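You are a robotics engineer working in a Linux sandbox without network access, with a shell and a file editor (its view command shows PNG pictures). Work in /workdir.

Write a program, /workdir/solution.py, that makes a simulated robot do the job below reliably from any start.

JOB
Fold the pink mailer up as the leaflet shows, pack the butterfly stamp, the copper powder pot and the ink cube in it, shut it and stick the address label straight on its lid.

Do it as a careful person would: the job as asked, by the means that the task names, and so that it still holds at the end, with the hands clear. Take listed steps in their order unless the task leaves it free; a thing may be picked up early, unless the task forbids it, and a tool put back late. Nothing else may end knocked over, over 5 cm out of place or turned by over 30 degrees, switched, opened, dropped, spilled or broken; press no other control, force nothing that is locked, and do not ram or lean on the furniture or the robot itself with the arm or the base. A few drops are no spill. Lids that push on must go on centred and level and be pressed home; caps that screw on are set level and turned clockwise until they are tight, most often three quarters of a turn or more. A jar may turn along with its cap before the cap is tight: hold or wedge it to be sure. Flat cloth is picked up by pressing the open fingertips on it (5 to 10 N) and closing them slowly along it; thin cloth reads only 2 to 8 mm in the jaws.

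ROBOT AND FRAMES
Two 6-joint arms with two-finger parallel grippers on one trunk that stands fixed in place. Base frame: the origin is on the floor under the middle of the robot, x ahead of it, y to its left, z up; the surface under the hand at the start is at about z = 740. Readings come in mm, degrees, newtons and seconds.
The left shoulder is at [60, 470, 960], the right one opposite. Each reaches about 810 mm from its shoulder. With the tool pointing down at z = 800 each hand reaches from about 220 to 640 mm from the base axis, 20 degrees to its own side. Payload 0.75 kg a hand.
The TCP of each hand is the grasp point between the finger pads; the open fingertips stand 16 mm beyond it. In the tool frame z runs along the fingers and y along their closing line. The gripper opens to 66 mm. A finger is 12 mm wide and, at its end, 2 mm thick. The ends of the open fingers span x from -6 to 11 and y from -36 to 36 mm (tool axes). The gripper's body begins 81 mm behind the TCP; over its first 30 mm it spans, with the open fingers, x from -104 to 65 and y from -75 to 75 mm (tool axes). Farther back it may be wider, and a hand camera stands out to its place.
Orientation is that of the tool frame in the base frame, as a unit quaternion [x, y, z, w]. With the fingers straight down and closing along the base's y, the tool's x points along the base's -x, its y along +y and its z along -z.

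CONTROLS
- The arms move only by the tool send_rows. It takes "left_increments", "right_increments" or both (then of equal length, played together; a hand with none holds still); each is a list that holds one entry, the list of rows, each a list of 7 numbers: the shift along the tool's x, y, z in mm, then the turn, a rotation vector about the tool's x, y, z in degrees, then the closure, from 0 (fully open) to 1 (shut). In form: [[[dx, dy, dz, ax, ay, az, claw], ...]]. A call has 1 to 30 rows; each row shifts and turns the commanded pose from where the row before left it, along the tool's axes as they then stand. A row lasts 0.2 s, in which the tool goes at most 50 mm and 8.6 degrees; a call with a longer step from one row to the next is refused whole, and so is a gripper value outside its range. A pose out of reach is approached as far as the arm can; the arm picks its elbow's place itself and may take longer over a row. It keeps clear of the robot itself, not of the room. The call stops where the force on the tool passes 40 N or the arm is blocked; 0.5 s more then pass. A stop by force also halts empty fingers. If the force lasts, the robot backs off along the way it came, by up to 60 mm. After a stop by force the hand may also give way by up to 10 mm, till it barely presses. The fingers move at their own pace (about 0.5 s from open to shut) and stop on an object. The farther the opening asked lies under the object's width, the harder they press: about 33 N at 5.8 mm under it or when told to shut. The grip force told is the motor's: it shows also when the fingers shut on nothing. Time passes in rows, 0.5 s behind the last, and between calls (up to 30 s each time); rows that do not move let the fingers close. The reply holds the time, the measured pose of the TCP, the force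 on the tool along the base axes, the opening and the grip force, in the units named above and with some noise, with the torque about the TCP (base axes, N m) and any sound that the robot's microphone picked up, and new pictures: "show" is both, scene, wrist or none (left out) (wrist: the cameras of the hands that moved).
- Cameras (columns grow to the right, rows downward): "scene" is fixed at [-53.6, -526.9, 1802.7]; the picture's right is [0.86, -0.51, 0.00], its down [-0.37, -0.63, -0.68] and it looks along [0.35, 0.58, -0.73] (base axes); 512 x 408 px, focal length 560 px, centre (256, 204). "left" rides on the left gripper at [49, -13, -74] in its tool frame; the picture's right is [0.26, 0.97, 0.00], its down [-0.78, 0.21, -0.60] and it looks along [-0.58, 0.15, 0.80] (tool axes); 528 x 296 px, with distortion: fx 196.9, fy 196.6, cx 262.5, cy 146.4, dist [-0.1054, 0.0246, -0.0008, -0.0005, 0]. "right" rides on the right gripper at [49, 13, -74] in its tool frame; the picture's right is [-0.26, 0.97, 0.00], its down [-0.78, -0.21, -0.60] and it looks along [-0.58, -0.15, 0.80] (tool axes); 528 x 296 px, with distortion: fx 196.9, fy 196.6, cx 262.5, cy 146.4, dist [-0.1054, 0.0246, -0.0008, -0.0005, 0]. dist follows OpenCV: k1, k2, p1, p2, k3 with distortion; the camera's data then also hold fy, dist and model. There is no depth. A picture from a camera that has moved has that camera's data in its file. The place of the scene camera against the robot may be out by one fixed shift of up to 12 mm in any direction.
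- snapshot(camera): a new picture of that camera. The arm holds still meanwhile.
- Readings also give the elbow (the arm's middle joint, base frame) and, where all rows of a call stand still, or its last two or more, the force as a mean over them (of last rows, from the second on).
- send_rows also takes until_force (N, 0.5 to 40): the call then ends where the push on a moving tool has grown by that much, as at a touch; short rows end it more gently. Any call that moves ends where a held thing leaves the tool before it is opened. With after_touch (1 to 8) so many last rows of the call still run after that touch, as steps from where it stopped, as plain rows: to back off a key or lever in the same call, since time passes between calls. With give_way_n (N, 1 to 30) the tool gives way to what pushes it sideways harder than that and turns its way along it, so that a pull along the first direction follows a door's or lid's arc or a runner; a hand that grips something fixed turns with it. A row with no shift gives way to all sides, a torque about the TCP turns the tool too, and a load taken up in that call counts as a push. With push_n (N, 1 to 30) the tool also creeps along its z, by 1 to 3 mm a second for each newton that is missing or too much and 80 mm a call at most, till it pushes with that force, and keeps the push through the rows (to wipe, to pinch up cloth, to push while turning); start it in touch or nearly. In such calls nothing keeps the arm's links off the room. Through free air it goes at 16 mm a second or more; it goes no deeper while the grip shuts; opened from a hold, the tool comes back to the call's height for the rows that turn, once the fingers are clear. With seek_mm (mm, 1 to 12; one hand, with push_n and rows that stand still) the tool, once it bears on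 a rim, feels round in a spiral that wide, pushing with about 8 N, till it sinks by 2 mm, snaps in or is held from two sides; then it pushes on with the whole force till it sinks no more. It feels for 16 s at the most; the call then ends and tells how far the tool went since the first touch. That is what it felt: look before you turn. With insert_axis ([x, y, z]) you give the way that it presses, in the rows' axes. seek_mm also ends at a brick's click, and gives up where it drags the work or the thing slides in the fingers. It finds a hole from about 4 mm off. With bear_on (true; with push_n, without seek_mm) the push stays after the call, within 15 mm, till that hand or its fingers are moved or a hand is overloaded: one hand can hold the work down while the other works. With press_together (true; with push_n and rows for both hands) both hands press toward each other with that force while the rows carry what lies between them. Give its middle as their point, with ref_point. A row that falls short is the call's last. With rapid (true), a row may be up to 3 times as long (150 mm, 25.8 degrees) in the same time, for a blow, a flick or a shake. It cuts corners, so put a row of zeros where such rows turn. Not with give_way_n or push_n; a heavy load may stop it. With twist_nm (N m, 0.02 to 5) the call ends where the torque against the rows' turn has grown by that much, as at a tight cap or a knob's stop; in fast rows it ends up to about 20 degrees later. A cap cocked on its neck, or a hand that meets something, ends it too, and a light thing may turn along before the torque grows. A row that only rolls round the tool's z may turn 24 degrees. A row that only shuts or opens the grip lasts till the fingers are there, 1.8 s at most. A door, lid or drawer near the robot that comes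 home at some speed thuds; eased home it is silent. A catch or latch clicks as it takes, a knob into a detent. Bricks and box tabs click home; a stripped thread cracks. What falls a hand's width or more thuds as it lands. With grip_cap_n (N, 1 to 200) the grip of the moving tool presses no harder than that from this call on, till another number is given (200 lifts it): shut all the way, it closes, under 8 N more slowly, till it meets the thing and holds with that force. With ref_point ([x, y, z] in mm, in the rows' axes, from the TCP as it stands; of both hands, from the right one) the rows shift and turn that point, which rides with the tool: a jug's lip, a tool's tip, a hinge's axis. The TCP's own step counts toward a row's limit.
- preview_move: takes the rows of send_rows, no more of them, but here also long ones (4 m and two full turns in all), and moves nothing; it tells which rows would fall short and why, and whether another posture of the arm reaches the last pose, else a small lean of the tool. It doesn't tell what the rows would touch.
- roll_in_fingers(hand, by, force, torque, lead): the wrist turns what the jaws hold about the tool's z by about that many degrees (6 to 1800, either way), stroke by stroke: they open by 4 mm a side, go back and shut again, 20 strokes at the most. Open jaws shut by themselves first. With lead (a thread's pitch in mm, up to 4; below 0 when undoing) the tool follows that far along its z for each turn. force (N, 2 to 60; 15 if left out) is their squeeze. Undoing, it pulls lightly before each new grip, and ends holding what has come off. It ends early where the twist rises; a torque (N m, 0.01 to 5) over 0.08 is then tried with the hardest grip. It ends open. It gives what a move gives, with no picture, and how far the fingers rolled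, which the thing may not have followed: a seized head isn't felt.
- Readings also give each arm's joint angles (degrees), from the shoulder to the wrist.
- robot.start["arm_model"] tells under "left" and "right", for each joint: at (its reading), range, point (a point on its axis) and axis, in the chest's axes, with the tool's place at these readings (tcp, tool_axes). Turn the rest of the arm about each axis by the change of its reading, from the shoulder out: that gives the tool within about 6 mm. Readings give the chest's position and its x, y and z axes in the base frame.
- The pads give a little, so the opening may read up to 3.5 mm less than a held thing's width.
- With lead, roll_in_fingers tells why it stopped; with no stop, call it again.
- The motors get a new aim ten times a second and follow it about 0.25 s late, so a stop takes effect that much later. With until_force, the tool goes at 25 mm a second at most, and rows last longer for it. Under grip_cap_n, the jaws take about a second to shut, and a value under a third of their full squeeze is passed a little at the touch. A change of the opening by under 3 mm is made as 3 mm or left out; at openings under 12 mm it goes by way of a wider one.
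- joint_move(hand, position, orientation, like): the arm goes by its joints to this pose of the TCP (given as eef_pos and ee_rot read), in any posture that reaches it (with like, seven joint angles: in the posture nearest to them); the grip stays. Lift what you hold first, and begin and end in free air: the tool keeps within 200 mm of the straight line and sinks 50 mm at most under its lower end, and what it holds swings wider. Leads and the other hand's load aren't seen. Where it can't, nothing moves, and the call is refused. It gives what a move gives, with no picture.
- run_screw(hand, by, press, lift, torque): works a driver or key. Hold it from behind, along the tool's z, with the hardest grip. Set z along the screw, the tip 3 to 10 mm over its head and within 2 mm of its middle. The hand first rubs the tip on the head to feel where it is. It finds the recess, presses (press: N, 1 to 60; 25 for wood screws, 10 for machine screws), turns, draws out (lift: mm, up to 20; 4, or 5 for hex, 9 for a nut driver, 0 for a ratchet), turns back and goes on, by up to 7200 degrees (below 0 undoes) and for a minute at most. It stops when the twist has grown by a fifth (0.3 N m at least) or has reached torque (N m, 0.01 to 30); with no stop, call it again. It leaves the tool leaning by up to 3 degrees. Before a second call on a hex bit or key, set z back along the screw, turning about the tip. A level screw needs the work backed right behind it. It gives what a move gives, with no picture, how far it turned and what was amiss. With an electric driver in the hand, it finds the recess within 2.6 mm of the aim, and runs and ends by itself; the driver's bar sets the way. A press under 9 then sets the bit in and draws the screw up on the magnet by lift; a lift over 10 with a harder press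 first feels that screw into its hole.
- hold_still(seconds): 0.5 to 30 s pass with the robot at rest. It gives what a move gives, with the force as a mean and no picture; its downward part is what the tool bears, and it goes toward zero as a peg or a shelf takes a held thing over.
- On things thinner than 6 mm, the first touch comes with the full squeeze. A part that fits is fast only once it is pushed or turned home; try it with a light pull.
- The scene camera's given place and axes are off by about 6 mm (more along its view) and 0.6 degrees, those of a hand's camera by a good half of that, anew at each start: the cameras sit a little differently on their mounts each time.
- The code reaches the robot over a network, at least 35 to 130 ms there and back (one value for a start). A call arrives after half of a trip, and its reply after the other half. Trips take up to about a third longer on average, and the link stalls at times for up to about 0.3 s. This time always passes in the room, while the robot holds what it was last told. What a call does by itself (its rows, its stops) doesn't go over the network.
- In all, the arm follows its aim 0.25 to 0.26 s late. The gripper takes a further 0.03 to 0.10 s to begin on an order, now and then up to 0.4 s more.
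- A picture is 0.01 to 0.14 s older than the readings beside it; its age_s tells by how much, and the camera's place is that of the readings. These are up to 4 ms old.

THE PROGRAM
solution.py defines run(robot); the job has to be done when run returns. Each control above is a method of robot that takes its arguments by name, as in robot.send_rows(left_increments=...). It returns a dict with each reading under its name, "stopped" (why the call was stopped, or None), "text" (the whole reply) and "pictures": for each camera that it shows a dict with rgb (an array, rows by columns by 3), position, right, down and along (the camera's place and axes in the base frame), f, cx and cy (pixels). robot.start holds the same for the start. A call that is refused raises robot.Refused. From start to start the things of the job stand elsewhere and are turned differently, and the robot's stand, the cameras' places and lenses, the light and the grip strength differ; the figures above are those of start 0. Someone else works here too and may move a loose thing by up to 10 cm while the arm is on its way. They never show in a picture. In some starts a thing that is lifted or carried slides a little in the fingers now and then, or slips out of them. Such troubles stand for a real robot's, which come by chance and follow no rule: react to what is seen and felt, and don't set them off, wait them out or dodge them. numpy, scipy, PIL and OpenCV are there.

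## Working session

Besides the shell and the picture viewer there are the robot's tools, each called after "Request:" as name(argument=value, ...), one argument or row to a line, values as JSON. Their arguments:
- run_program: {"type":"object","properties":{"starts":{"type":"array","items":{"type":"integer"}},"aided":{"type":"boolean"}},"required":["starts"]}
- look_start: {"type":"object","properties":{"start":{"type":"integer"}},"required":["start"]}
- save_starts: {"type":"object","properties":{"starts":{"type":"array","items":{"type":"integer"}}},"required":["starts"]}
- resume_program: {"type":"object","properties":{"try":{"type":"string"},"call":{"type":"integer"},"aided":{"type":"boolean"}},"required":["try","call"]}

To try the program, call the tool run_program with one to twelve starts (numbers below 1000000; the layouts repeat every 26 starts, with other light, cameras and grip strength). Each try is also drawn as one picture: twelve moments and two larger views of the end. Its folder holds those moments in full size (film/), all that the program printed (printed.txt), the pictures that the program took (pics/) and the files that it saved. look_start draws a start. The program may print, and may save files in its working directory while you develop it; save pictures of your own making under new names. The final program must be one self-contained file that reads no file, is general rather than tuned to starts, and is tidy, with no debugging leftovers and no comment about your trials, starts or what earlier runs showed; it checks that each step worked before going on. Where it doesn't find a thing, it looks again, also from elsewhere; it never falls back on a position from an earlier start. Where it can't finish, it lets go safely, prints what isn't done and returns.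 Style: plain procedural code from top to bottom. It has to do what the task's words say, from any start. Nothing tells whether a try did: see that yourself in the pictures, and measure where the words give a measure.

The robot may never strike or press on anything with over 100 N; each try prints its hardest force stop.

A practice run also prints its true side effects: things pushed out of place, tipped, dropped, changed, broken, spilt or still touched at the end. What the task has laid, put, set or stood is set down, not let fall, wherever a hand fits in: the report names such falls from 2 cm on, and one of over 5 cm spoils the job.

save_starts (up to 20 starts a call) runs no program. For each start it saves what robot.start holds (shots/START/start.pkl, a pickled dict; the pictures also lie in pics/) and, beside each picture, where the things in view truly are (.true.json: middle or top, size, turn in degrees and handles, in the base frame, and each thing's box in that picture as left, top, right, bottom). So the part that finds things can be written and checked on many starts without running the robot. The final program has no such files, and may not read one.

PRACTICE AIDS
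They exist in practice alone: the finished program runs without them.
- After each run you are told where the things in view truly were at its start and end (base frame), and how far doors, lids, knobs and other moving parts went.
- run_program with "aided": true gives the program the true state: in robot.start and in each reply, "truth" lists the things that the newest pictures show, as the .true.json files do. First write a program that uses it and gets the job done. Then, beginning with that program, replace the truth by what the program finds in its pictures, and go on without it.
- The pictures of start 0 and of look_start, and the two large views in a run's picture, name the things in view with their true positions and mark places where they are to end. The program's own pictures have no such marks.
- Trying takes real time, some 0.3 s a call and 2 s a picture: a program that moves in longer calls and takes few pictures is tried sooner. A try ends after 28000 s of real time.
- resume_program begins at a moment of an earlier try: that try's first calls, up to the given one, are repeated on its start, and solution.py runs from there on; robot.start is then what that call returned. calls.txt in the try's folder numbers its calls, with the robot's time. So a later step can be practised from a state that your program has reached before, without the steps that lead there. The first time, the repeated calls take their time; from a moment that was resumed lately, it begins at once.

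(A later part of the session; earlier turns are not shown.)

```bash
cd /workdir && sed -n 1,420p src/c_job.py
```

```text
# ---------------------------------------------------------------- poses about the mailer

def at(u, v, z=0.0):
    """A point given in the mailer's frame, with z counted from the table."""
    return np.r_[S['place'][:2], TABLE] + Rz(S['place'][2]) @ [u, v, z]


def lean(azimuth, tilt, roll=0.0):
    """Hand axes with the azimuth counted from the mailer's u."""
    return hand_axes(S['place'][2] + azimuth, tilt, roll)


def pitched(R, angle):
    """Hand axes turned about the mailer's u, the tips toward the lid."""
    return rotv(np.radians(angle) * heading(S['place'][2])) @ R


def sideways(h, tilt=30, pitch=0, roll=None):
    """Hand axes that lean in from the hand's own side, by default with the camera toward the robot."""
    return pitched(lean(90 + 90 * SIDE[h], tilt, 90 * SIDE[h] if roll is None else roll), pitch)


def facing(h, tilt=0):
    """Hand axes for work on a side, pitched so that the gripper's motor stays off the upright lid."""
    return sideways(h, tilt, np.interp(tilt, (15, 30), (30, 14)))


def side_arc(h, crease, v, angle, radius, ahead=0.0):
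    """Point on the arc of a flap that folds in from the hand's side."""
    return at(SIDE[h] * (crease + radius * cos(angle) - ahead), v, radius * sin(angle))


def front_arc(u, angle, radius, ahead=0.0):
    return at(u, -51.5 - radius * cos(angle) + ahead, radius * sin(angle))


def ear_key(wall, style, width=None, press=0):
    """The left hand's grip on the standing back ear when the back wall is at that angle with the table."""
    offset, roll = {'low ear': (22, 0), 'high ear': (46, 180)}[style]
    p = at(-84.8, 51.5 + 25 * cos(wall) - 18 * sin(wall), 1.4 + 25 * sin(wall) + 18 * cos(wall))
    return key(p, lean(90, wall - offset, roll), width, press)


def under_key(v, z, tilt, width=66):
    """The right hand's lower finger under the front wall."""
    return key(at(22, v, z), lean(105, tilt, -90), width, finger=1)


def sweep_key(h, angle, z=16):
    """Shut fingertips on the circle of a front ear."""
    R = sideways(h, np.interp(angle, (20, 80), (8, 24)), np.interp(angle, (20, 90, 150), (22, 0, -12)))
    return key(at(SIDE[h] * (84.8 + 33 * cos(angle)), -51.5 + 33 * sin(angle), z), R, 0)


def front_key(angle, width=None, press=0):
    """The left hand's grip on the front wall."""
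    return key(front_arc(-28, angle, 30), sideways('left', 25, 90 - angle, 0), width, press)


def side_key(h, u, z, tilt, width, finger=-1):
    """The leading (-1) or the trailing (1) finger of the hand that rolls a side wall over."""
    return key(at(SIDE[h] * u, np.interp(z, (12, 28), (-6, -14)), z), facing(h, tilt + 0.3), width, finger=finger)


def wall_key(h, width=None, press=0):
    return key(at(SIDE[h] * 85, -14, 26), facing(h), width, press)


def wing_key(h, angle, radius=30):
    """Fingers that carry a wing of the upright lid round while the rear one stays behind the lid."""
    u, v = 76.8 + radius * cos(angle) + 5 * sin(angle), LID - radius * sin(angle)
    width = max(0, LID + 4 - v)
    return key(at(SIDE[h] * u, v + width / 2, 114), sideways(h, 50 if h == 'left' else 35, roll=180), width)


def tuck_key(angle, radius=36):
    """Shut fingertips on the back of the tuck flap of the upright lid."""
    p = at(0, LID - radius * sin(angle) + 3 * cos(angle), 154.6 + radius * cos(angle) + 4 * sin(angle))
    return key(p, sideways('right', 35, roll=180), 0)


def on_lid(lid, radius):
    """(v, z) of a point on the outside of the lid."""
    return np.array([52.4 - radius * sin(lid) + 1.4 * cos(lid), 54.5 + radius * cos(lid) + 1.4 * sin(lid)])


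def on_tuck(lid, tuck, depth):
    a = lid + tuck
    return np.array([52.4 - 100.1 * sin(lid) - depth * sin(a) + 1.4 * cos(a), 54.5 + 100.1 * cos(lid) + depth * cos(a) + 1.4 * sin(a)])


def lid_key(lid):
    return key(at(0, *on_lid(lid, 86)), sideways('right', np.interp(lid, (0, 60), (35, 15)), np.interp(lid, (0, 70), (0, 28)), 0), 0)


def vee_key(front, back, lead=(0, 0), press=0):
    """The right hand's two fingertips at two points (v, z) in the mailer's middle plane."""
    d = back - front
    v, z = (front + back) / 2 + lead
    return key(at(0, v, z + 1.5), sideways('right', 15, np.degrees(np.arctan2(d[1], d[0])), 0), np.linalg.norm(d), press)


def item_key(name, foot, azimuth, width=None):
    """A grip on a thing whose foot is at that point."""
    size, pitch, height = (ITEMS[name][k] for k in ('size', 'pitch', 'grip'))
    ahead = (size[2] - height) / 2 * sin(pitch) / cos(pitch)
    return key(foot + ahead * heading(azimuth) + height * UP, hand_axes(azimuth, pitch, 180), width)


def packed_key(name, width=None):
    return item_key(name, at(*ITEMS[name]['goal'], CARD), S['place'][2] + 90, width)


def lay_key(angle, radius, width=0, back=0):
    """The right hand with the label's near end, its far end on the lid."""
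    R = lean(90, np.interp(angle, (5, 52), (58, S['label tilt'])), -90)
    return key(at(LABEL_U, 46.5 - radius * cos(angle) - back, 55.5 + radius * sin(angle)), R, width, finger=1 if width else 0)


def drag_keys(middle, swing, reach, z=CARD, press=0):
    """Both hands' tips on the flat blank, on either side of a point."""
    keys = {}
    for h, s in SIDE.items():
        p = np.r_[middle, TABLE + z] + reach * heading(swing - 90 * s)
        tilt = np.interp(np.linalg.norm((p - S[h]['point'][1])[:2]), (420, 700), (10, 36))
        keys[h] = key(p, hand_axes(65 * s, tilt, 90 * s), 0, press)
    return keys


# ---------------------------------------------------------------- room to work

def needs(stage):
    """The most demanding keys of a stage, and the angles at which the card then stands."""
    if stage in HANDS:
        h, o, s = stage, other(stage), SIDE[stage]
        return [(o, key(at(-s * 34, 42), sideways(o, 20), 0)), (h, key(at(s * 142, 74), sideways(h, 8), 66, finger=1)),
                (h, key(at(s * 51, 74), sideways(h, 25), 30, finger=1))], {}
    if stage == 'back':
        return [('left', ear_key(0, 'low ear', 33)), ('right', key(at(55, -22), facing('right', 16), 0))], {}
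    if stage == 'front':
        return [('left', ear_key(82, 'low ear', 0)), ('left', ear_key(18, 'low ear', 33)), ('right', under_key(-106, 10, 26)),
                ('right', under_key(-78, 8, 34)), ('right', key(at(14, -108, 20), sideways('right'), 0)),
                ('left', key(at(-10, 33), sideways('left', 30, 9), 0))], {'back': 30}
    if stage in ('left ear', 'right ear'):
        h = stage.split()[0]
        return [(h, key(at(SIDE[h] * 108, -100, 16), sweep_key(h, 0)[1], 0)), (h, sweep_key(h, 90)), (h, sweep_key(h, 162)),
                (other(h), key(at(0, 0), sideways(other(h), 28), 0))], {'back': 35}
    if stage in ('left side', 'right side'):
        h = stage.split()[0]
        hold = [('left', ear_key(a, 'high ear', 33)) for a in (35, 95)] + [('left', front_key(90, 36))] if h == 'right' else [('right', wall_key('right', 0))]
        work = [side_key(h, u, z, tilt, 66, 1) for u, z, tilt in ((208, 10, 30), (155, 68, 30), (133, 79, 25), (110, 82, 20), (91, 80, 15))]
        work += [side_key(h, 160, 60, 15, 14), side_key(h, 52, 27, 7, 39), wall_key(h, 0)]
        return hold + [(h, k) for k in work], {'back': 35} if h == 'right' else {'back': 90, 'right outer': 90}
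    lid = [tuck_key(-35, 42), lid_key(-19), lid_key(80), lay_key(52, 74), lay_key(4, 72, 16, 24)]
    return ([('left', packed_key(name, 50)) for name in ITEMS] + [(h, wing_key(h, -40, 38)) for h in HANDS]
            + [('left', key(at(-86, 5, 56), sideways('left', 35), 0))] + [('right', k) for k in lid]), {'back': 90, 'left outer': 90, 'right outer': 90}


def gap(P, names):
    """How far points stay from the things of those names."""
    least = np.full(P.shape[:-1], 99.0)
    for name in names:
        top, yaw = (at(0, 0), S['place'][2]) if name == TRAY else S['seen'][name]
        for middle, half in SHAPES[name]:
            Q = np.abs((P - top) @ Rz(yaw) - middle) - half
            least = np.minimum(least, np.linalg.norm(np.maximum(Q, 0), axis=-1) + np.minimum(Q.max(-1), 0))
    return least


def balls_at(h, goal):
    p, R, width, _ = goal
    balls = hand_balls(h, width)
    return p + (balls[:, :3] - TIP) @ R.T, balls[:, 3]


def hand_room(h, goal, names, shifts=np.zeros((1, 3))):
    """For each shift of a key, the least that is left of the arm's reach, the wrist's bend and the gaps to stand and things."""
    P, r = balls_at(h, goal)
    P = P + shifts[:, None]
    x, y, z = (goal[0] - 216 * goal[1][:, 2] + shifts - S[h]['point'][1]).T
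    level = np.hypot(x, y)
    span = np.hypot(level, z)
    slope = np.arctan2(z, level) - np.arccos(np.minimum((span ** 2 - 3450) / (600 * span), 1))
    forearm = np.c_[x / level * np.cos(slope), y / level * np.cos(slope), np.sin(slope)]
    bend = np.degrees(np.arccos(np.minimum(forearm @ goal[1][:, 2], 1)))
    stand = np.hypot(np.maximum(P[..., 0] - 180, 0), np.maximum(P[..., 2] - 833, 0)) - 5
    return np.min([585 - span, bend - 2, (np.minimum(stand, gap(P, names)) - r).min(1)], axis=0)


def card_points(fold, place):
    frames = panel_frames(fold, place)
    return np.vstack([PANEL_EDGE[name][::6] @ R.T + t for name, (R, t) in frames.items()])


def best_shift(keys, card, names, middle):
    """The shift that brings a point of the mailer to where keys and card have most room, and that room."""
    XY = np.mgrid[280:445:5.0, -100:205:5.0].reshape(2, -1).T
    shifts = np.vstack([np.zeros(3), np.c_[XY - middle[:2], np.zeros(len(XY))]])
    room = np.min([hand_room(h, k, names, shifts) for h, k in keys]
                  + [gap(card + f * shifts[:, None], names).min(1) + 8 * (f < 1) for f in (0.5, 1)], axis=0)
    high = np.vstack([balls_at(h, k)[0] + np.outer(balls_at(h, k)[1], [1, 0, 0]) for h, k in keys] + [card])
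    leaflet = S['far'] + 10 - (high[:, 0] - 0.6 * (high[:, 2] - TABLE)).max() - shifts[:, 0]
    support = middle[0] + shifts[:, 0] - min(S['near'] + 100, 365) + 10
    room = np.min([room, leaflet, support], axis=0)
    i = np.argmax(np.minimum(room, 14) - 0.025 * np.linalg.norm(shifts, axis=1) - 2 * shifts.any(1))
    return shifts[i], room[i]


def best_place(stage, names=None):
    """The shift of the mailer that suits a stage, and the room that it leaves."""
    keys, fold = needs(stage)
    return best_shift(keys, card_points(fold, S['place']), S['seen'] if names is None else names, at(0, 0))


def make_room(h, stage):
    """Drag the mailer with the hand that holds it to the place for a stage; by a wall it is also turned square."""
    turn = wrap(-90 - S['place'][2]) if S[h]['holds'] == 'wall' else 0
    S['place'][2] += turn
    shift = best_place(stage)[0]
    if shift.any() or abs(turn) > 1:
        p, R = aimed(h)
        goal = at(0, 0) + Rz(turn) @ (p - at(0, 0)) + shift
        lag = give(h, 3 * (goal - p) / np.linalg.norm(goal - p))
        glide(h, [key(q, Rz(turn) @ R, None, S[h]['press']) for q in (goal + lag, goal)], 4, 2)
        S['place'][:2] += shift[:2]


# ---------------------------------------------------------------- looking and holding

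def park(h):
    rise(h, 200)
    travel(h, key([300, -SIDE[h] * 400, 950], hand_axes(SIDE[h] * 20, 0), 66))


def release(h):
    """Let go of the card; a back wall that is held up by its ear is eased back first."""
    if S[h]['holds'] in ('low ear', 'high ear') and S['fold']['back'] > 50 and not S['latched']:
        turn_ear(42, 4)
    if S[h]['holds']:
        let_go(h)


def aside(h, height=200):
    """Take a hand to its place beside the mailer, from where its camera sees it."""
    release(h)
    goal, (p, R) = in_reach(h, key(at(0, 0, height) - [80, SIDE[h] * 150, 0], hand_axes(SIDE[h] * 60, 15), 66)), aimed(h)
    if np.linalg.norm(p - goal[0]) + 100 * np.linalg.norm(R - goal[1]) > 40:
        rise(h, 90)
        travel(h, goal)


def look():
    """Measure the mailer anew, the free hands standing aside; again from elsewhere if it is not where it was."""
    hands = [h for h in HANDS if not S[h]['press']]
    for height in (200, 280, 200, 245):
        before = at(0, 0)
        for h in hands:
            aside(h, height)
        if locate(hands) and np.linalg.norm(at(0, 0) - before) < 40:
            return
    raise Failed('the mailer is not to be seen')


def inspect(name, h, top):
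    """Look for a thing from close above a point."""
    rise(h, top[2] - TABLE + 125)
    travel(h, in_reach(h, key(top + [-20, 0, 125], hand_axes(0, 0), 66)))
    return spot(name, h, top)


def search(*names):
    """Look for things from high over the table, strip by strip, and make sure of each from close by."""
    h, missing = 'right' if LABEL in names else 'left', list(names)
    park(other(h))
    for y in -SIDE[h] * np.array([300, 130, 470, -30]):
        pics = []
        for x, tilt in ((300, 0), (330, 20), (440, 20)):
            rise(h, 230)
            travel(h, in_reach(h, key([x, y, TABLE + 250], hand_axes(0, tilt), 66)))
            pics.append(view(h))
        for name in list(missing):
            middle = np.array([450, y, TABLE + (FEEDER if name == LABEL else ITEMS[name]['size'][2])])
            found = sorted((match(pic, name, middle, 270) for pic in pics), key=lambda option: -option[0])
            if any(score > SURE[name] - 0.12 and inspect(name, h, top) for score, top, _ in found):
                missing.remove(name)
        if not missing:
            break
    park(h)
    return not missing


def pin(h, u, v, R, stage=None, force=18):
    """Hold the base down with the shut fingertips, in place of the other hand, and drag it to the place for a stage."""
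    if S[other(h)]['press']:
        aside(other(h))
    release(h)
    for drag in (9, 13, 15):
        height = 12 + 1.5 * (60 - v) * sin(S['fold']['base'])
        first = max((pitched(R, -a) for a in range(0, 31, 5)), key=lambda Q: min(hand_room(h, key(at(u, v), Q, 0), [])[0], 1))
        descend(h, key(at(u, v, height), first, 0), height + 2 if S[h]['press'] else 110)
        glide(h, [key(at(u, v, CARD), first), key(at(u, v, CARD), first, 0, drag)], 3)
        S['fold']['base'] = 0
        if stage:
            make_room(h, stage)
        glide(h, [key(aimed(h)[0], R, 0, drag), key(aimed(h)[0], R, 0, force)], 3, 3)
        if not stage:
            return
        look()
        if np.linalg.norm((aimed(h)[0] - at(u, v))[:2]) < 14:
            return
    raise Failed('the mailer does not follow the fingers')


def pinch(h, part, goal, press, height=110):
    """Take a part of the card between the fingers and bear down on it."""
    descend(h, over(goal, goal[0][2] - TABLE + 42), height)
    settle(h, goal)
    grip(h, 0)
    S[h]['holds'] = part
    if S[h]['width'] < 0.8:
        raise Failed('the %s is not between the %s fingers' % (part, h))
    glide(h, [key(*goal[:2], 0, press)], 3)


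def take_ear(style, press):
    """Take the left back ear, and note the hinge about which it will swing."""
    wall = S['fold']['back'] - S['fold']['base']
    S['ear'] = dict(wall=wall, hinge=at(0, 51.5, 1.4), axis=heading(S['place'][2]), key=ear_key(wall, style, 33))
    pinch('left', style, S['ear']['key'], press)


def turn_ear(wall, press, pull=0.0):
    """Swing the back wall to an angle with the table by the ear that the left hand holds, pulling toward the front."""
    h, ear = 'left', S['ear']
    (p, R), hinge = ear['key'][:2], ear['hinge']
    now = ear['wall'] + np.degrees(logr(aimed(h)[1] @ R.T) @ ear['axis'])
    lead = give(h, pull * heading(S['place'][2] - 90))
    turns = [rotv(np.radians(a - ear['wall']) * ear['axis']) for a in np.linspace(now, wall, 6)[1:]]
    glide(h, [key(hinge + Q @ (p - hinge) + lead, Q @ R, 0, press) for Q in turns], 4, 4)
    S['fold'].update(back=wall, base=0)


def back_off(h):
    """Put back what a hand carries, open it, draw it out along its fingers and lift it."""
    try:
        if h == 'left' and S['carrying'] and S[h]['width'] > 28:
            descend(h, over(S['carrying'], 75), 75)
            set_down(S['carrying'])
        elif S[h]['holds']:
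            release(h)
        elif aimed(h)[0][2] < TABLE + 180:
            let_go(h, min(66, S[h]['width'] + 24), 40)
        rise(h, 130)
    except Failed as trouble:
        print('The %s hand did not get clear: %s' % (h, trouble))


def recover():
    """After a trouble: the hand that holds the mailer bears down anew, the other gets clear, and both look."""
    for h in sorted(HANDS, key=lambda h: not S[h]['press']):
        if S[h]['press'] and not S[other(h)]['press']:
            heel(h, 0)
        else:
            back_off(h)
    S.update(carrying=None, heel=0)
    if 'far' in S:
        look()


def attempt(what, act, *args, tries=3):
    """Repeat a step until it reports that it has worked."""
    for _ in range(tries):
        try:
            if act(*args):
                return
        except Failed as trouble:
            print('Trouble while trying to %s: %s' % (what, trouble))
            recover()
    raise Failed('could not ' + what)


# ---------------------------------------------------------------- getting ready

def survey():
    """Find the blank, and calibrate both arms on pictures of it from many sides."""
    for h in HANDS:
        park(h)
    for h in HANDS:
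        aside(h, 250)
    if not find_blank():
        return False
    for h in HANDS:
        park(h)
    pics, middle = [], at(0, 60)
    for h in HANDS:
        d = middle - S[h]['point'][1]
        azimuth = np.degrees(np.arctan2(d[1], d[0]))
        for back, height, swing, tilt, roll in ((120, 130, -10, 20, 45), (60, 150, 0, 15, 0), (110, 100, 15, 35, -60),
                                                (40, 120, 0, 30, -130), (20, 130, -5, 35, 60), (60, 130, 0, 25, 110)):
            for k in range(30):
                goal = key(middle - (back + 4 * k) * heading(azimuth) + height * UP,
                           hand_axes(azimuth + SIDE[h] * swing, tilt + k, SIDE[h] * roll), 66)
                if np.linalg.norm(goal[0] - 216 * goal[1][:, 2] - S[h]['point'][1]) < 560:
                    break
            travel(h, goal)
            pics.append(view(h))
        park(h)
    if not calibrate(pics):
        return False
    x = card_points({}, S['place'])[:, 0]
    S.update(near=x.min(), far=max(x.max(), 560))
    return True


def best_azimuth(name, foot, azimuths):
    """Of some azimuths, the one from which the left hand best takes or sets down a thing at that place, and its merit."""
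    d = foot - S['left']['point'][1]
    rest = [n for n in S['seen'] if n != name] + [TRAY] * bool(S['latched'])

    def merit(azimuth):
```

```bash
cd /workdir && sed -n 420,1010p src/c_job.py
```

```text
    def merit(azimuth):
        aslant = wrap(azimuth - np.degrees(np.arctan2(d[1], d[0])))  # the wrist's roll ends where this is nought
        rooms = [hand_room('left', item_key(name, foot + z * UP, azimuth, 66), rest)[0] for z in (0, 30, 60)]
        return min(*rooms, abs(aslant) - 15, 10) - 0.02 * abs(aslant - 45)

    return max(((azimuth, merit(azimuth)) for azimuth in azimuths), key=lambda option: option[1])


def draw_away(name):
    """Slide a thing away from the tray under a fingertip."""
    h, (top, yaw) = 'left', S['seen'][name]
    R, goal = sideways(h, 40, 0, 0), top + [0, 60, 0]
    descend(h, key(top + 10 * UP, R, 0))
    glide(h, [key(top, R), key(top, R, 0, 5), key(goal, R, 0, 5), key(goal, R)], 3)
    S['seen'][name] = goal, yaw


def pick_up(name):
    """Take a thing from the table with the left hand and tell how it is turned against the hand's azimuth."""
    h = 'left'
    for _ in range(5):
        top, yaw = S['seen'][name]
        azimuth, merit = best_azimuth(name, np.r_[top[:2], TABLE], np.arange(-180, 180, 10) if name == POT else yaw + np.arange(4) * 90)
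        if merit < 0 and S['latched'] and gap(top, [TRAY]) < 95:
            draw_away(name)
            continue
        descend(h, over(item_key(name, np.r_[top[:2], TABLE], azimuth, 66), 62), 100)
        if not spot(name, h):
            if not search(name):
                break
        elif np.linalg.norm(S['seen'][name][0] - top) < 12:
            top, seen_yaw = S['seen'][name]
            azimuth += 0 if name == POT else (seen_yaw - azimuth + 45) % 90 - 45
            goal = item_key(name, np.r_[top[:2], TABLE], azimuth, 66)
            settle(h, over(goal, 45))
            settle(h, goal)
            grip(h, 0, grip_cap_n=20)
            if not 28 < S[h]['width'] < 54:
                raise Failed('the %s is not in the fingers' % name)
            S['carrying'] = goal
            return seen_yaw - azimuth
    raise Failed('the %s is not to be found' % name)


def set_down(goal):
    """Lower the thing in the left hand until it stands, let go and lift the hand."""
    h = 'left'
    p, R = goal[:2]
    if S[h]['width'] < 28:
        raise Failed('the thing has slipped out of the fingers')
    settle(h, key(p + 10 * UP, R))
    glide(h, [key(p, R), key(p, R, None, 2)], 3)
    S['carrying'] = None
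    grip(h, S[h]['width'] + 9, grip_cap_n=200)
    rise(h, 75)


def working_area():
    """Balls (centres, radii) that the hands and the card will fill while the mailer is folded."""
    start = S['place'].copy()
    S['place'] = np.r_[at(0, 50)[:2] - [50, 0], -90]
    P, r = [card_points({}, start)], []
    for stage in STAGES:
        shift, room = best_place(stage)
        bare, most = best_place(stage, [LABEL])
        S['place'][:2] += (shift if room > min(most, 9) - 3 else bare)[:2]
        keys, fold = needs(stage)
        P.append(card_points(fold, S['place']))
        r += [balls_at(h, k) for h, k in keys]
    S['place'] = start
    P = np.vstack(P)
    return np.vstack([P] + [b[0] for b in r]), np.concatenate([np.zeros(len(P))] + [b[1] for b in r])


def clear_space():
    """Move the things that lie in the way of the folding farther off."""
    P, r = working_area()
    for name, item in ITEMS.items():
        if (gap(P, [name]) - r).min() > 6:
            continue
        tops = np.array([S['seen'][n][0] for n in ITEMS])
        spots = np.mgrid[S['near'] + 75:S['far'] + 30:10, 100:tops[:, 1].max() + 25:10].reshape(2, -1).T
        rest = tops[[n != name for n in ITEMS], :2]
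        low = P[:, 2] - r < TABLE + 45
        room = np.minimum((np.linalg.norm(spots[:, None] - P[low, :2], axis=2) - r[low]).min(1) - 32,
                          np.linalg.norm(spots[:, None] - rest, axis=2).min(1) - 65)
        foot = np.r_[spots[np.argmax(np.minimum(room, 25) - 0.02 * np.linalg.norm(spots - S['seen'][name][0][:2], axis=1))], TABLE]
        turned = pick_up(name)
        azimuth = best_azimuth(name, foot, np.arange(-180, 180, 10))[0]
        goal = item_key(name, foot, azimuth)
        descend('left', over(goal, 70), 70)
        set_down(goal)
        S['seen'][name] = foot + item['size'] * UP, azimuth + turned
        if not spot(name, 'left'):
            return False
    return True


def turn_blank():
    """Slide the flat blank round under both hands' fingertips until its lid points away from the robot."""
    look()
    yaw = S['place'][2]
    whole = wrap(-90 - yaw)
    if abs(whole) < 5 and np.linalg.norm(best_place('left')[0]) < 30:
        return True
    turn, first, v, reach = whole, -whole, 0, 118  # the fingers stand on the two sides
    if abs(whole) > 40 or min(hand_room(h, k, S['seen'])[0] for h, k in drag_keys(at(0, 0)[:2], first, reach).items()) < 3:
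        turn = np.clip(2 * whole, -60, 60)  # or close together in the middle, where they slip by half
        first, v, reach = -turn / 2, 50, 72
    middle = at(0, v)[:2]

    def turned(angle):
        return np.r_[middle - v * heading(yaw + angle + 90)[:2], yaw + angle]

    card = np.vstack([card_points({}, turned(a)) for a in np.linspace(0, turn, 2 + int(abs(turn) / 15))])
    keys = [item for a in (first, first + turn) for item in drag_keys(middle, a, reach).items()]
    free = best_shift(keys, card, S['seen'], middle)[0][:2]
    S['place'] = turned(turn) + np.r_[free, 0]
    final = np.zeros(2) if v else best_place('left')[0][:2]
    way = [(middle, first), (middle + free, first), (middle + free, first + 1.1 * turn + 2 * np.sign(turn)),
           (middle + free + final, first + turn)]
    for h, k in drag_keys(middle, first, reach, 12).items():
        descend(h, k)
    rows = [drag_keys(middle, first, reach, z, press) for z, press in ((9, 0), (6, 0), (CARD, 0), (CARD, 4), (CARD, 7), (CARD, 10))]
    for (p0, a0), (p1, a1) in zip(way, way[1:]):
        n = int(max(np.linalg.norm(p1 - p0) / 5, abs(a1 - a0) / 2.5)) + 1
        rows += [drag_keys(p0 + f * (p1 - p0), a0 + f * (a1 - a0), reach, CARD, 10) for f in np.arange(1, n + 1) / n]
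    rows += [drag_keys(*way[-1], reach, z, press) for z, press in ((CARD, 5), (CARD, 0), (10, 0), (25, 0))]
    play({h: solve(h, [row[h] for row in rows]) for h in HANDS})
    S['place'] = turned(turn / 2 if v else turn) + np.r_[free + final, 0]
    return False


# ---------------------------------------------------------------- folding the tray

def fold_back_ear(h):
    """Lift a back ear by the friction of a finger on its edge and fold it flat over, so that it springs back to upright."""
    o, name = other(h), h + ' back ear'

    def ear(angle, radius, lead=0, tilt=8, width=66):
        return key(side_arc(h, 84.8, 74, angle, radius) + lead, sideways(h, tilt), width, finger=1)

    pin(o, -SIDE[h] * 34, 42, sideways(o, 20), h)
    inward = heading(S['place'][2] + 90 + 90 * SIDE[h])
    descend(h, ear(0, 54.4, 8 * UP))
    if S['fold'][name] < 18:
        lead = give(h, 9 * inward) * [1, 1, 0.6]
        glide(h, [ear(0, 54.4, -2.5 * UP), ear(0, 48.4, -2 * UP), ear(0, 48.4, lead - 2 * UP)], 2)
        glide(h, [ear(a, 48.4, lead - 2 * UP) for a in range(5, 56, 5)], 3)
        glide(h, [ear(50, 62.4), ear(25, 60.4), ear(8, 56.4)])
    glide(h, [ear(a, 48.4, 4 * inward - min(14, 48.4 * sin(a) - 6) * UP, 8, 66 - 36 * (a - 25) / 65) for a in np.linspace(25, 90, 9)]
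          + [ear(a, 34, 2 * UP, 8 + 17 * (a - 90) / 90, 30) for a in np.linspace(105, 180, 8)], 6)
    glide(h, [ear(a, 34 + (180 - a) / 4, 0, 25, 30) for a in np.linspace(165, 90, 6)], 8)
    S['fold'][name] = 91
    look()
    return S['fold'][name] > 78


def fold_back_wall():
    """Break the back wall's crease by its standing ear: partly where the flat blank has room, then fully."""
    h, o = 'left', 'right'
    stage, angle, R = ('back', 64, sideways(o, 28, 6)) if S['fold']['back'] < 19 else ('front', 87, facing(o, 16))
    pin(o, 55, -22, R, stage, 15)
    take_ear('low ear', 1)
    turn_ear(angle, 2, 5)
    turn_ear(angle / 2 - 2, 1)
    aside(h)
    S['fold']['back'] = angle / 2 - 5
    look()
    return S['fold']['back'] > 33


def start_front_wall():
    """Rock the base up by the back wall, get a finger under the front wall and give that its first fold."""
    h = 'right'
    aside('left')
    look()
    rest = S['fold']['back']
    take_ear('low ear', 4)
    aside(h)
    turn_ear(rest - 18, 4)
    S['fold'].update(back=rest, base=18)
    look()
    descend(h, under_key(-112, 45, 20, 56))
    glide(h, [under_key(-106, 10, 26), under_key(-78, 8, 34)], 8)
    let_go('left')
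    pin('left', -10, 0, sideways('left', 33), force=20)
    keys = [key(front_arc(22, a, min(42, 28 + a / 5)) + 2 * UP, lean(105 + a / 4, 38 - a / 8, -90), 66 - a / 3, finger=1)
            for a in np.linspace(30, 102, 6)]
    glide(h, keys, 6)
    glide(h, [key(front_arc(22, a, r), keys[-1][1], 40, finger=1) for a, r in ((60, 46), (42, 56), (42, 70))], 8)
    S['fold']['front'] = 42
    look()
    return S['fold']['front'] > 28


def fold_front_wall():
    """Fold the front wall flat onto the base, so that it springs back to upright."""
    h = 'right'
    R = sideways(h)
    pin('left', -10, 33, sideways('left', 30, 9), 'front', 20)
    descend(h, key(at(14, -108, 20), R, 0))
    glide(h, [key(front_arc(14, a, 54, -7) - 14 * UP, R) for a in (42, 55, 70, 85)]
          + [key(front_arc(14, a, 44, -4) + 2 * UP, R) for a in np.linspace(100, 180, 7)])
    glide(h, [key(aimed(h)[0], R, 0, 8)], 3)
    glide(h, [key(front_arc(14, a, 44 + (180 - a) / 4), R) for a in np.linspace(165, 90, 6)], 8)
    S['fold'].update({'front': 87, 'left front ear': -30, 'right front ear': -30})
    look()
    return S['fold']['front'] > 76


def fold_front_ear(h):
    """Sweep a front ear round against the wall, which the other hand keeps leaning out a little."""
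    s, o, name = SIDE[h], other(h), h + ' front ear'
    pin(o, 0, -29, sideways(o, 28), h + ' ear')
    glide(o, [key(aimed(o)[0], sideways(o, 28, 5), 0, S[o]['press'])], 3, 3)
    look()
    R = sweep_key(h, 0)[1]
    descend(h, key(at(s * 108, -106, 70), R, 0), 100)
    glide(h, [key(at(s * 108, -96, 16), R)], 15, free=True)
    glide(h, [sweep_key(h, a) for a in np.r_[-40:36:15, 50:163:16]])
    glide(h, [sweep_key(h, 135, 20), sweep_key(h, 110, 45), sweep_key(h, 90, 80)], 8)
    S['fold'][name] = 85
    look()
    return S['fold'][name] > 72


def square_up():
    """By the front wall, stand that upright and slide the mailer square to the place for its right side."""
    h = 'left'
    aside('right')
    aside(h)
    look()
    pinch(h, 'wall', front_key(S['fold']['front'] - S['fold']['base'], 36), 8, 75)
    glide(h, [front_key(a, 0, 9) for a in np.linspace(S['fold']['front'], 92, 4)], 3, 3)
    make_room(h, 'right side')
    glide(h, [key(aimed(h)[0], front_key(95)[1], 0, 11)], 3, 2)
    S['fold'].update(front=88, base=0)
    aside(h)
    look()
    return S['fold']['front'] > 77 and abs(wrap(S['place'][2] + 90)) < 4 and np.linalg.norm(best_place('right side')[0]) < 20


def hold_for(h):
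    """Have the other hand hold the mailer while this one works on its side: by the back ear, or by the finished side."""
    o = other(h)
    if h == 'left' and not S[o]['holds']:
        pinch(o, 'wall', wall_key(o, 36), 8, 75)
        make_room(o, 'left side')
    if h == 'right' and not S[o]['holds']:
        take_ear('high ear', 6)
    set_back_wall(82)
    look()


def set_back_wall(angle):
    """Until the right side locks it, the back wall leans back for that side to pass the lid, then stands square."""
    if not S['latched']:
        turn_ear(angle, 11)


def heel(h, angle):
    """Have the mailer tipped by an angle about its lower edge on the side of the hand that holds it."""
    (p, R), edge = aimed(h), at(SIDE[h] * 88, 0)
    Q = rotv(np.radians(SIDE[h] * (angle - S['heel'])) * heading(S['place'][2] + 90))
    S['heel'] = angle
    glide(h, [key(edge + Q @ (p - edge), Q @ R, None, S[h]['press'])], 3, 2)


def side_creases(h):
    return [h + ' outer', h + ' top', h + ' inner']


def side_angles(h):
    """How far a side's outer wall stands up, and how far its inner wall is curled over."""
    outer, top, inner = [S['fold'][name] for name in side_creases(h)]
    return outer, top + inner


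def rolled(h):
    return side_angles(h)[0] > 80 and side_angles(h)[1] > 150


def crease_side(h):
    """Get a finger under a side, stand its outer wall against the ears and break the crease on top of it."""
    def about_foot(angle, radius):
        return side_key(h, 88.2 + radius * cos(angle), 1.4 + radius * sin(angle), np.interp(angle, (45, 88), (30, 15)), 66, 1)

    def about_top(angle, radius, lead=0):
        u, z = 88.2 - radius * sin(angle) - lead * cos(angle), 54.4 + radius * cos(angle) - lead * sin(angle)
        return side_key(h, u, z, 15, np.interp(angle, (40, 70, 95), (66, 42, 10)), 1)

    hold_for(h)
    S['clicked'] = False
    heel(other(h), 6.5)
    descend(h, side_key(h, 208, 10, 30, 66, 1))
    glide(h, [side_key(h, 187, 10, 30, 66, 1)])
    probe('heeled')
    heel(other(h), 0)
    glide(h, [about_foot(a, r) for a, r in ((15, 98), (30, 96), (45, 94), (60, 90), (75, 84), (88, 79))])
    probe('up')
    glide(h, [about_top(a, r, 9) for a, r in ((10, 25), (40, 27), (70, 31))], 4)
    probe('70')
    set_back_wall(95)
    glide(h, [about_top(a, r, 6) for a, r in ((95, 35), (118, 40))], 4)
    probe('118')
    glide(h, [about_top(90, 40), about_top(55, 42)] + [side_key(h, u, z, 15, 50, 1) for u, z in ((90, 92), (135, 90), (150, 120))], 8)
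    S['fold'].update(zip(side_creases(h), (40, 48, 16)))
    look()
    return side_angles(h)[1] > 35


def press_side(h):
    """From a pinch on a rolled side, push its inner wall down, then press on its top."""
    grip(h, 0, grip_cap_n=10)
    p, R = where(h)
    for press in (10, 18):
        glide(h, [key(p, R, 0, press)], 3)
    glide(h, [key(where(h)[0], R, 0)], 3)
    u = (where(h)[0] - at(0, 0)) @ heading(S['place'][2])
    grip(h, 33, grip_cap_n=200)
    rise(h, 75)
    probe('free')
    p, R = at(u - SIDE[h] * 1.5, -16, 57), facing(h)
    settle(h, key(p + 12 * UP, R, 5))
    for press in (13, 22):
        glide(h, [key(p, R, 5, press)], 3)
    rise(h, 75)


def roll_side(h):
    """Stand an outer wall up, curl its inner wall over the ears and bring the tab to its slot."""
    hold_for(h)
    outer, curl = side_angles(h)
    if curl < 85:
        descend(h, side_key(h, 160, 60, 15, 14), 130)
        glide(h, [side_key(h, 88.2 + 76 * cos(a), 1.4 + 76 * sin(a), 15, min(a - 40, 50)) for a in np.linspace(55, 108, 6)]
              + [side_key(h, 57, 60, 15, 50)])
    else:  # the side is hooked over already: the trailing finger stands it up
        keys = [side_key(h, 90 + 54 * cos(a) - 9 * sin(tilt) + gap, 54 * sin(a) - 8 * cos(tilt), tilt, 66, 1)
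                for a, tilt, gap in zip(np.linspace(outer, 90, 4), (10, 18, 26, 34), (8, 0, 0, -2))]
        descend(h, keys[0], 120)
        glide(h, keys[1:] + [side_key(h, 46, 62, 20, 50)], 4)
    probe('over')
    set_back_wall(95)
    glide(h, [side_key(h, 51, 45, 15, 50), side_key(h, 52, 27, 7, 39), side_key(h, 57, 14, 0, 34), side_key(h, 61, 11, 0, 30)], 3)
    probe('curl')
    for rock in (5, 9):  # leaning the hand lifts the inner wall, so that its tab can slide over the base
        z = where(h, fingertip(aimed(h)[1], S[h]['width'], -1))[0][2] - TABLE
        glide(h, [side_key(h, u, z + tilt / 4, tilt, width) for u, tilt, width in ((62, 0, 29), (71, 0.8 * rock, 17), (78, rock, 6), (80, 0, 0))], 2, 2)
        grip(h, 0)
        probe('pinch')
        if S[h]['width'] < 12:
            break
    if not 5 < S[h]['width'] < 13:
        raise Failed('the inner wall has not come round')
    press_side(h)
    S['fold'].update(dict.fromkeys(side_creases(h), 90))
    look()
    return rolled(h)


def latch_side(h):
    """Squeeze and press a rolled side until its tab has clicked home."""
    if not rolled(h) and not roll_side(h):
        return False
    if not S['clicked']:
        descend(h, wall_key(h, 36), 75)
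        grip(h, 0)
        press_side(h)
        look()
    if not (S['clicked'] and rolled(h)):
        return False
    fixed = dict.fromkeys(side_creases(h), 90) | {'base': 0, 'front': 88.5, 'back': 88.5, h + ' front ear': 88, h + ' back ear': 88}
    S['fold'].update(fixed)
    S['latched'] += list(fixed)
    if h == 'right':
        let_go('left', 22, 12)
        aside('left')
    return True


# ---------------------------------------------------------------- packing and shutting

def place_tray():
    """Slide the tray to where it is packed, shut and labelled."""
    h = 'right'
    for _ in range(3):
        if not S[h]['holds']:
            look()
            if abs(wrap(S['place'][2] + 90)) < 7 and np.linalg.norm(best_place('tray')[0]) < 16:
                return True
            pinch(h, 'wall', wall_key(h, 36), 8, 75)
        make_room(h, 'tray')
        let_go(h)
    return False


def pack(name):
    h = 'left'
    (u, v), height = ITEMS[name]['goal'], ITEMS[name]['grip'] + 67
    if packed(name):
        return True
    if not place_tray():
        return False
    gate = key(at(-200, -35, height), packed_key(name)[1])
    descend(h, over(gate, 100))
    turned = pick_up(name)
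    descend(h, gate, height)
    locate(['right'])
    goal = packed_key(name)
    glide(h, [key(at(u, -25, height), goal[1])], 15, 7, True)
    settle(h, over(goal, height - 4))
    set_down(goal)
    S['seen'][name] = at(u, v, CARD + ITEMS[name]['size'][2]), S['place'][2] + 90 + turned
    glide(h, [key(at(u, -20, 90), goal[1], 66)], 15, 7, True)
    found = spot(name, h)
    glide(h, [over(gate, 100)], 20, 7, True)
    if not found:
        search(name)
    return packed(name)


def packed(name):
    """Whether a thing stands in the tray; from then on it goes where the tray goes."""
    u, v, z = (S['seen'][name][0] - at(0, 0)) @ Rz(S['place'][2])
    if abs(u) < 55 and abs(v) < 32 and z < 50:
        del S['seen'][name]
    return name not in S['seen']


def fold_wing(h):
    descend(h, wing_key(h, -40, 38), 170)
    glide(h, [wing_key(h, a) for a in np.r_[-15:166:15, 175]])
    grip(h, 0)


def leave_wing(h):
    glide(h, [wing_key(h, a, r) for a, r in ((175, 30), (150, 30), (120, 30), (90, 30), (55, 36), (40, 60))], 8)
    rise(h, 170)
    S['fold'][h + ' wing'] = 100


def fold_lid_flaps():
    """Fold both wings and the tuck flap of the upright lid, one hand always holding the lid."""
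    h = 'right'
    if not place_tray():
        return False
    pinch(h, 'lid', key(at(10, LID, 134), sideways(h, 35, roll=180), 40), 6, 225)
    probe('lid')
    fold_wing('left')
    probe('Lwing')
    glide('left', [key(*aimed('left'), 0, 6)], 3)
    let_go(h, 30, 110)
    fold_wing(h)
    probe('Rwing')
    leave_wing(h)
    descend(h, tuck_key(-35, 42), 225)
    glide(h, [tuck_key(a) for a in (-15, 0, 15, 30, 45, 60, 75, 90, 105, 118, 130)])
    probe('tuck')
    glide(h, [tuck_key(a, r) for a, r in ((100, 36), (70, 38), (40, 42), (20, 70))], 8)
    S['fold']['tuck'] = 55
    leave_wing('left')
    look()
    return min(S['fold']['left wing'], S['fold']['right wing']) > 86 and S['fold']['tuck'] > 35


def shut_lid():
    """Break the lid's crease, then bring the lid down with one finger on it and one holding the tuck flap in."""
    h, o = 'right', 'left'
    span = np.array([cos(28), sin(28)])

    def on_flap(lid, tuck, lead):
        return vee_key(on_tuck(lid, tuck, 33), on_tuck(lid, tuck, 33) + 40 * span, lead)

    def on_both(lid, tuck, depth, lead):
        return vee_key(on_tuck(lid, tuck, depth), on_lid(lid, 76), lead)

    def on_top(lid, radius, lead=(0, 0), press=0):
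        return vee_key(on_lid(lid, radius) - 60 * span, on_lid(lid, radius), lead, press)

    R = sideways(o, 35)
    descend(o, key(at(-86, 5, 68), R, 0), 130)
    glide(o, [key(at(-86, 5, 56), R), key(at(-86, 5, 56), R, 0, 20)], 3)
    look()
    clear = vee_key(np.array([-20, 146]), np.array([-20, 146]) + 10 * span)
    if S['fold']['lid'] < 30:
        descend(h, key(at(130, 82, 140), lid_key(0)[1], 0), 140)
        glide(h, [lid_key(-19)], 15, free=True)
        glide(h, [lid_key(a) for a in range(0, 81, 10)], 7)
        probe('lid80')
        glide(h, [lid_key(a) for a in (65, 50, 36)] + [clear], 8)
    else:
        descend(h, clear, 200)
    glide(h, [on_flap(38, 50, (0, 0))], 8)
    glide(h, [on_flap(48, 55, (0, -2)), on_flap(55, 64, (1, -3)), on_flap(56, 80, (4, -3)), on_both(55, 98, 32, (7, -2)),
              on_both(55, 109, 31, (9, -2)), on_both(65, 108, 30, (9, -3)), on_both(76, 106, 25, (9, -4))], 4)
    probe('vee')
    glide(h, [on_top(78, 80, (0, -4))], 2)
    glide(h, [on_top(90, 82, (0, -2)), on_top(90, 82, press=12)], 3)
    rise(h, 130)
    rise(o, 130)
    S['fold'].update(lid=90, tuck=90)
    look()
    return S['fold']['lid'] > 85 and S['fold']['tuck'] > 80


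# ---------------------------------------------------------------- the label

def label_key(y, z, width, tilt=None):
    """The right hand's lower fingertip at a place along the label in the feeder."""
    middle, yaw = S['seen'][LABEL]
    return key(middle + y * heading(yaw + 90) + z * UP, hand_axes(yaw + 90, tilt or S['label tilt'], -90), width, finger=1)


def take_label():
    """Pinch the end of the label that stands out of the feeder and peel it off."""
    h = 'right'
    room = {tilt: min(8, hand_room(h, label_key(-62, -12, 40, tilt), [])[0]) - 0.2 * abs(tilt - 45) for tilt in range(36, 55, 3)}
    S['label tilt'] = max(room, key=room.get)
    descend(h, label_key(-66, 45, 40), 170)
    if not spot(LABEL, h) and not search(LABEL):
        return False
    descend(h, label_key(-62, -12, 40), 100)
    glide(h, [label_key(-36, -12, 40)], 4)
    glide(h, [label_key(-33, -6, 25), label_key(-32, 0, 8)], 2)
    grip(h, 0)
    glide(h, [label_key(-30, 20, 0), label_key(-35, 45, 0), label_key(-60, 80, 0)], 3)
    return True


def stick_label():
    """Set the label's far end on the lid, lay it down toward the front and press it on all over."""
    h, o = 'right', 'left'
    R = sideways(o, 30)
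    look()
    if not take_label():
        return False
    descend(h, over(lay_key(52, 74), 130), 150)
    settle(h, over(lay_key(52, 74), 122))
    glide(h, [lay_key(a, r) for a, r in ((52, 74), (48, 73.8), (40, 73.5), (30, 73), (20, 72.5), (12, 72), (6, 72))], 3)
    descend(o, key(at(LABEL_U, 35, 70), R, 0))
    glide(o, [key(at(LABEL_U, 35, 56), R), key(at(LABEL_U, 35, 56), R, 0, 4)], 3)
    glide(h, [lay_key(6, 72, 16), lay_key(4, 72, 16, 12), lay_key(6, 72, 16, 24)], 2)
    aside(h)
    for u, v in [(u, v) for v in (30, 0, -30) for u in (0, -22, 22)]:
        p = at(LABEL_U + u, v, 56)
        glide(o, [key(aimed(o)[0], R), key(aimed(o)[0] + 10 * UP, R), key(p + 10 * UP, R), key(p, R), key(p, R, 0, 5)], 4)
    rise(o)
    look()
    park(o)
    found = inspect(LABEL, h, at(LABEL_U, 0, 56))
    park(h)
    return found and abs(wrap(S['seen'][LABEL][1] - S['place'][2])) < 6


# ---------------------------------------------------------------- the job

def steps():
    """What has to be done, in order: its name, how often to try, the creases that it moves, the function and its arguments."""
    todo = [('find the blank', 4, [], survey), ('find the things to pack', 2, [], search, *ITEMS), ('find the label', 2, [], search, LABEL),
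            ('clear a space for folding', 3, [], clear_space), ('turn the blank', 10, [], turn_blank)]
    todo += [('fold the %s back ear' % h, 3, [h + ' back ear'], fold_back_ear, h) for h in HANDS]
    todo += [('fold the back wall', 4, ['back'], fold_back_wall),
             ('lift the front wall', 3, ['base', 'back', 'front'], start_front_wall),
             ('fold the front wall', 3, ['back', 'front', 'left front ear', 'right front ear'], fold_front_wall)]
    todo += [('fold the %s front ear' % h, 3, ['back', 'front', h + ' front ear'], fold_front_ear, h) for h in HANDS[::-1]]
    todo += [('set the mailer square', 4, ['base', 'back', 'front'], square_up)]
    for h in HANDS[::-1]:
        creases = side_creases(h) + ['back'] * (h == 'right')
        todo += [('crease the %s side' % h, 3, creases, crease_side, h), ('roll the %s side over' % h, 4, creases, roll_side, h),
                 ('latch the %s side' % h, 4, creases, latch_side, h)]
    todo += [('pack the ' + name, 4, [], pack, name) for name in ITEMS]
    return todo + [('fold the flaps of the lid', 3, ['lid', 'tuck', 'left wing', 'right wing'], fold_lid_flaps),
                   ('shut the lid', 3, ['lid', 'tuck'], shut_lid), ('stick the label on', 1, [], stick_label)]


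def run(robot):
    setup(robot)
    todo = steps()
    try:
        while todo:
            what, tries, S['creases'], act, *args = todo[0]
            attempt(what, act, *args, tries=tries)
            todo.pop(0)
    except (Failed, robot.Refused) as trouble:
        print('Stopped: %s. Not done: %s.' % (trouble, '; '.join(step[0] for step in todo)))
        for h in sorted(HANDS, key=lambda h: S[h]['press']):
            back_off(h)
```

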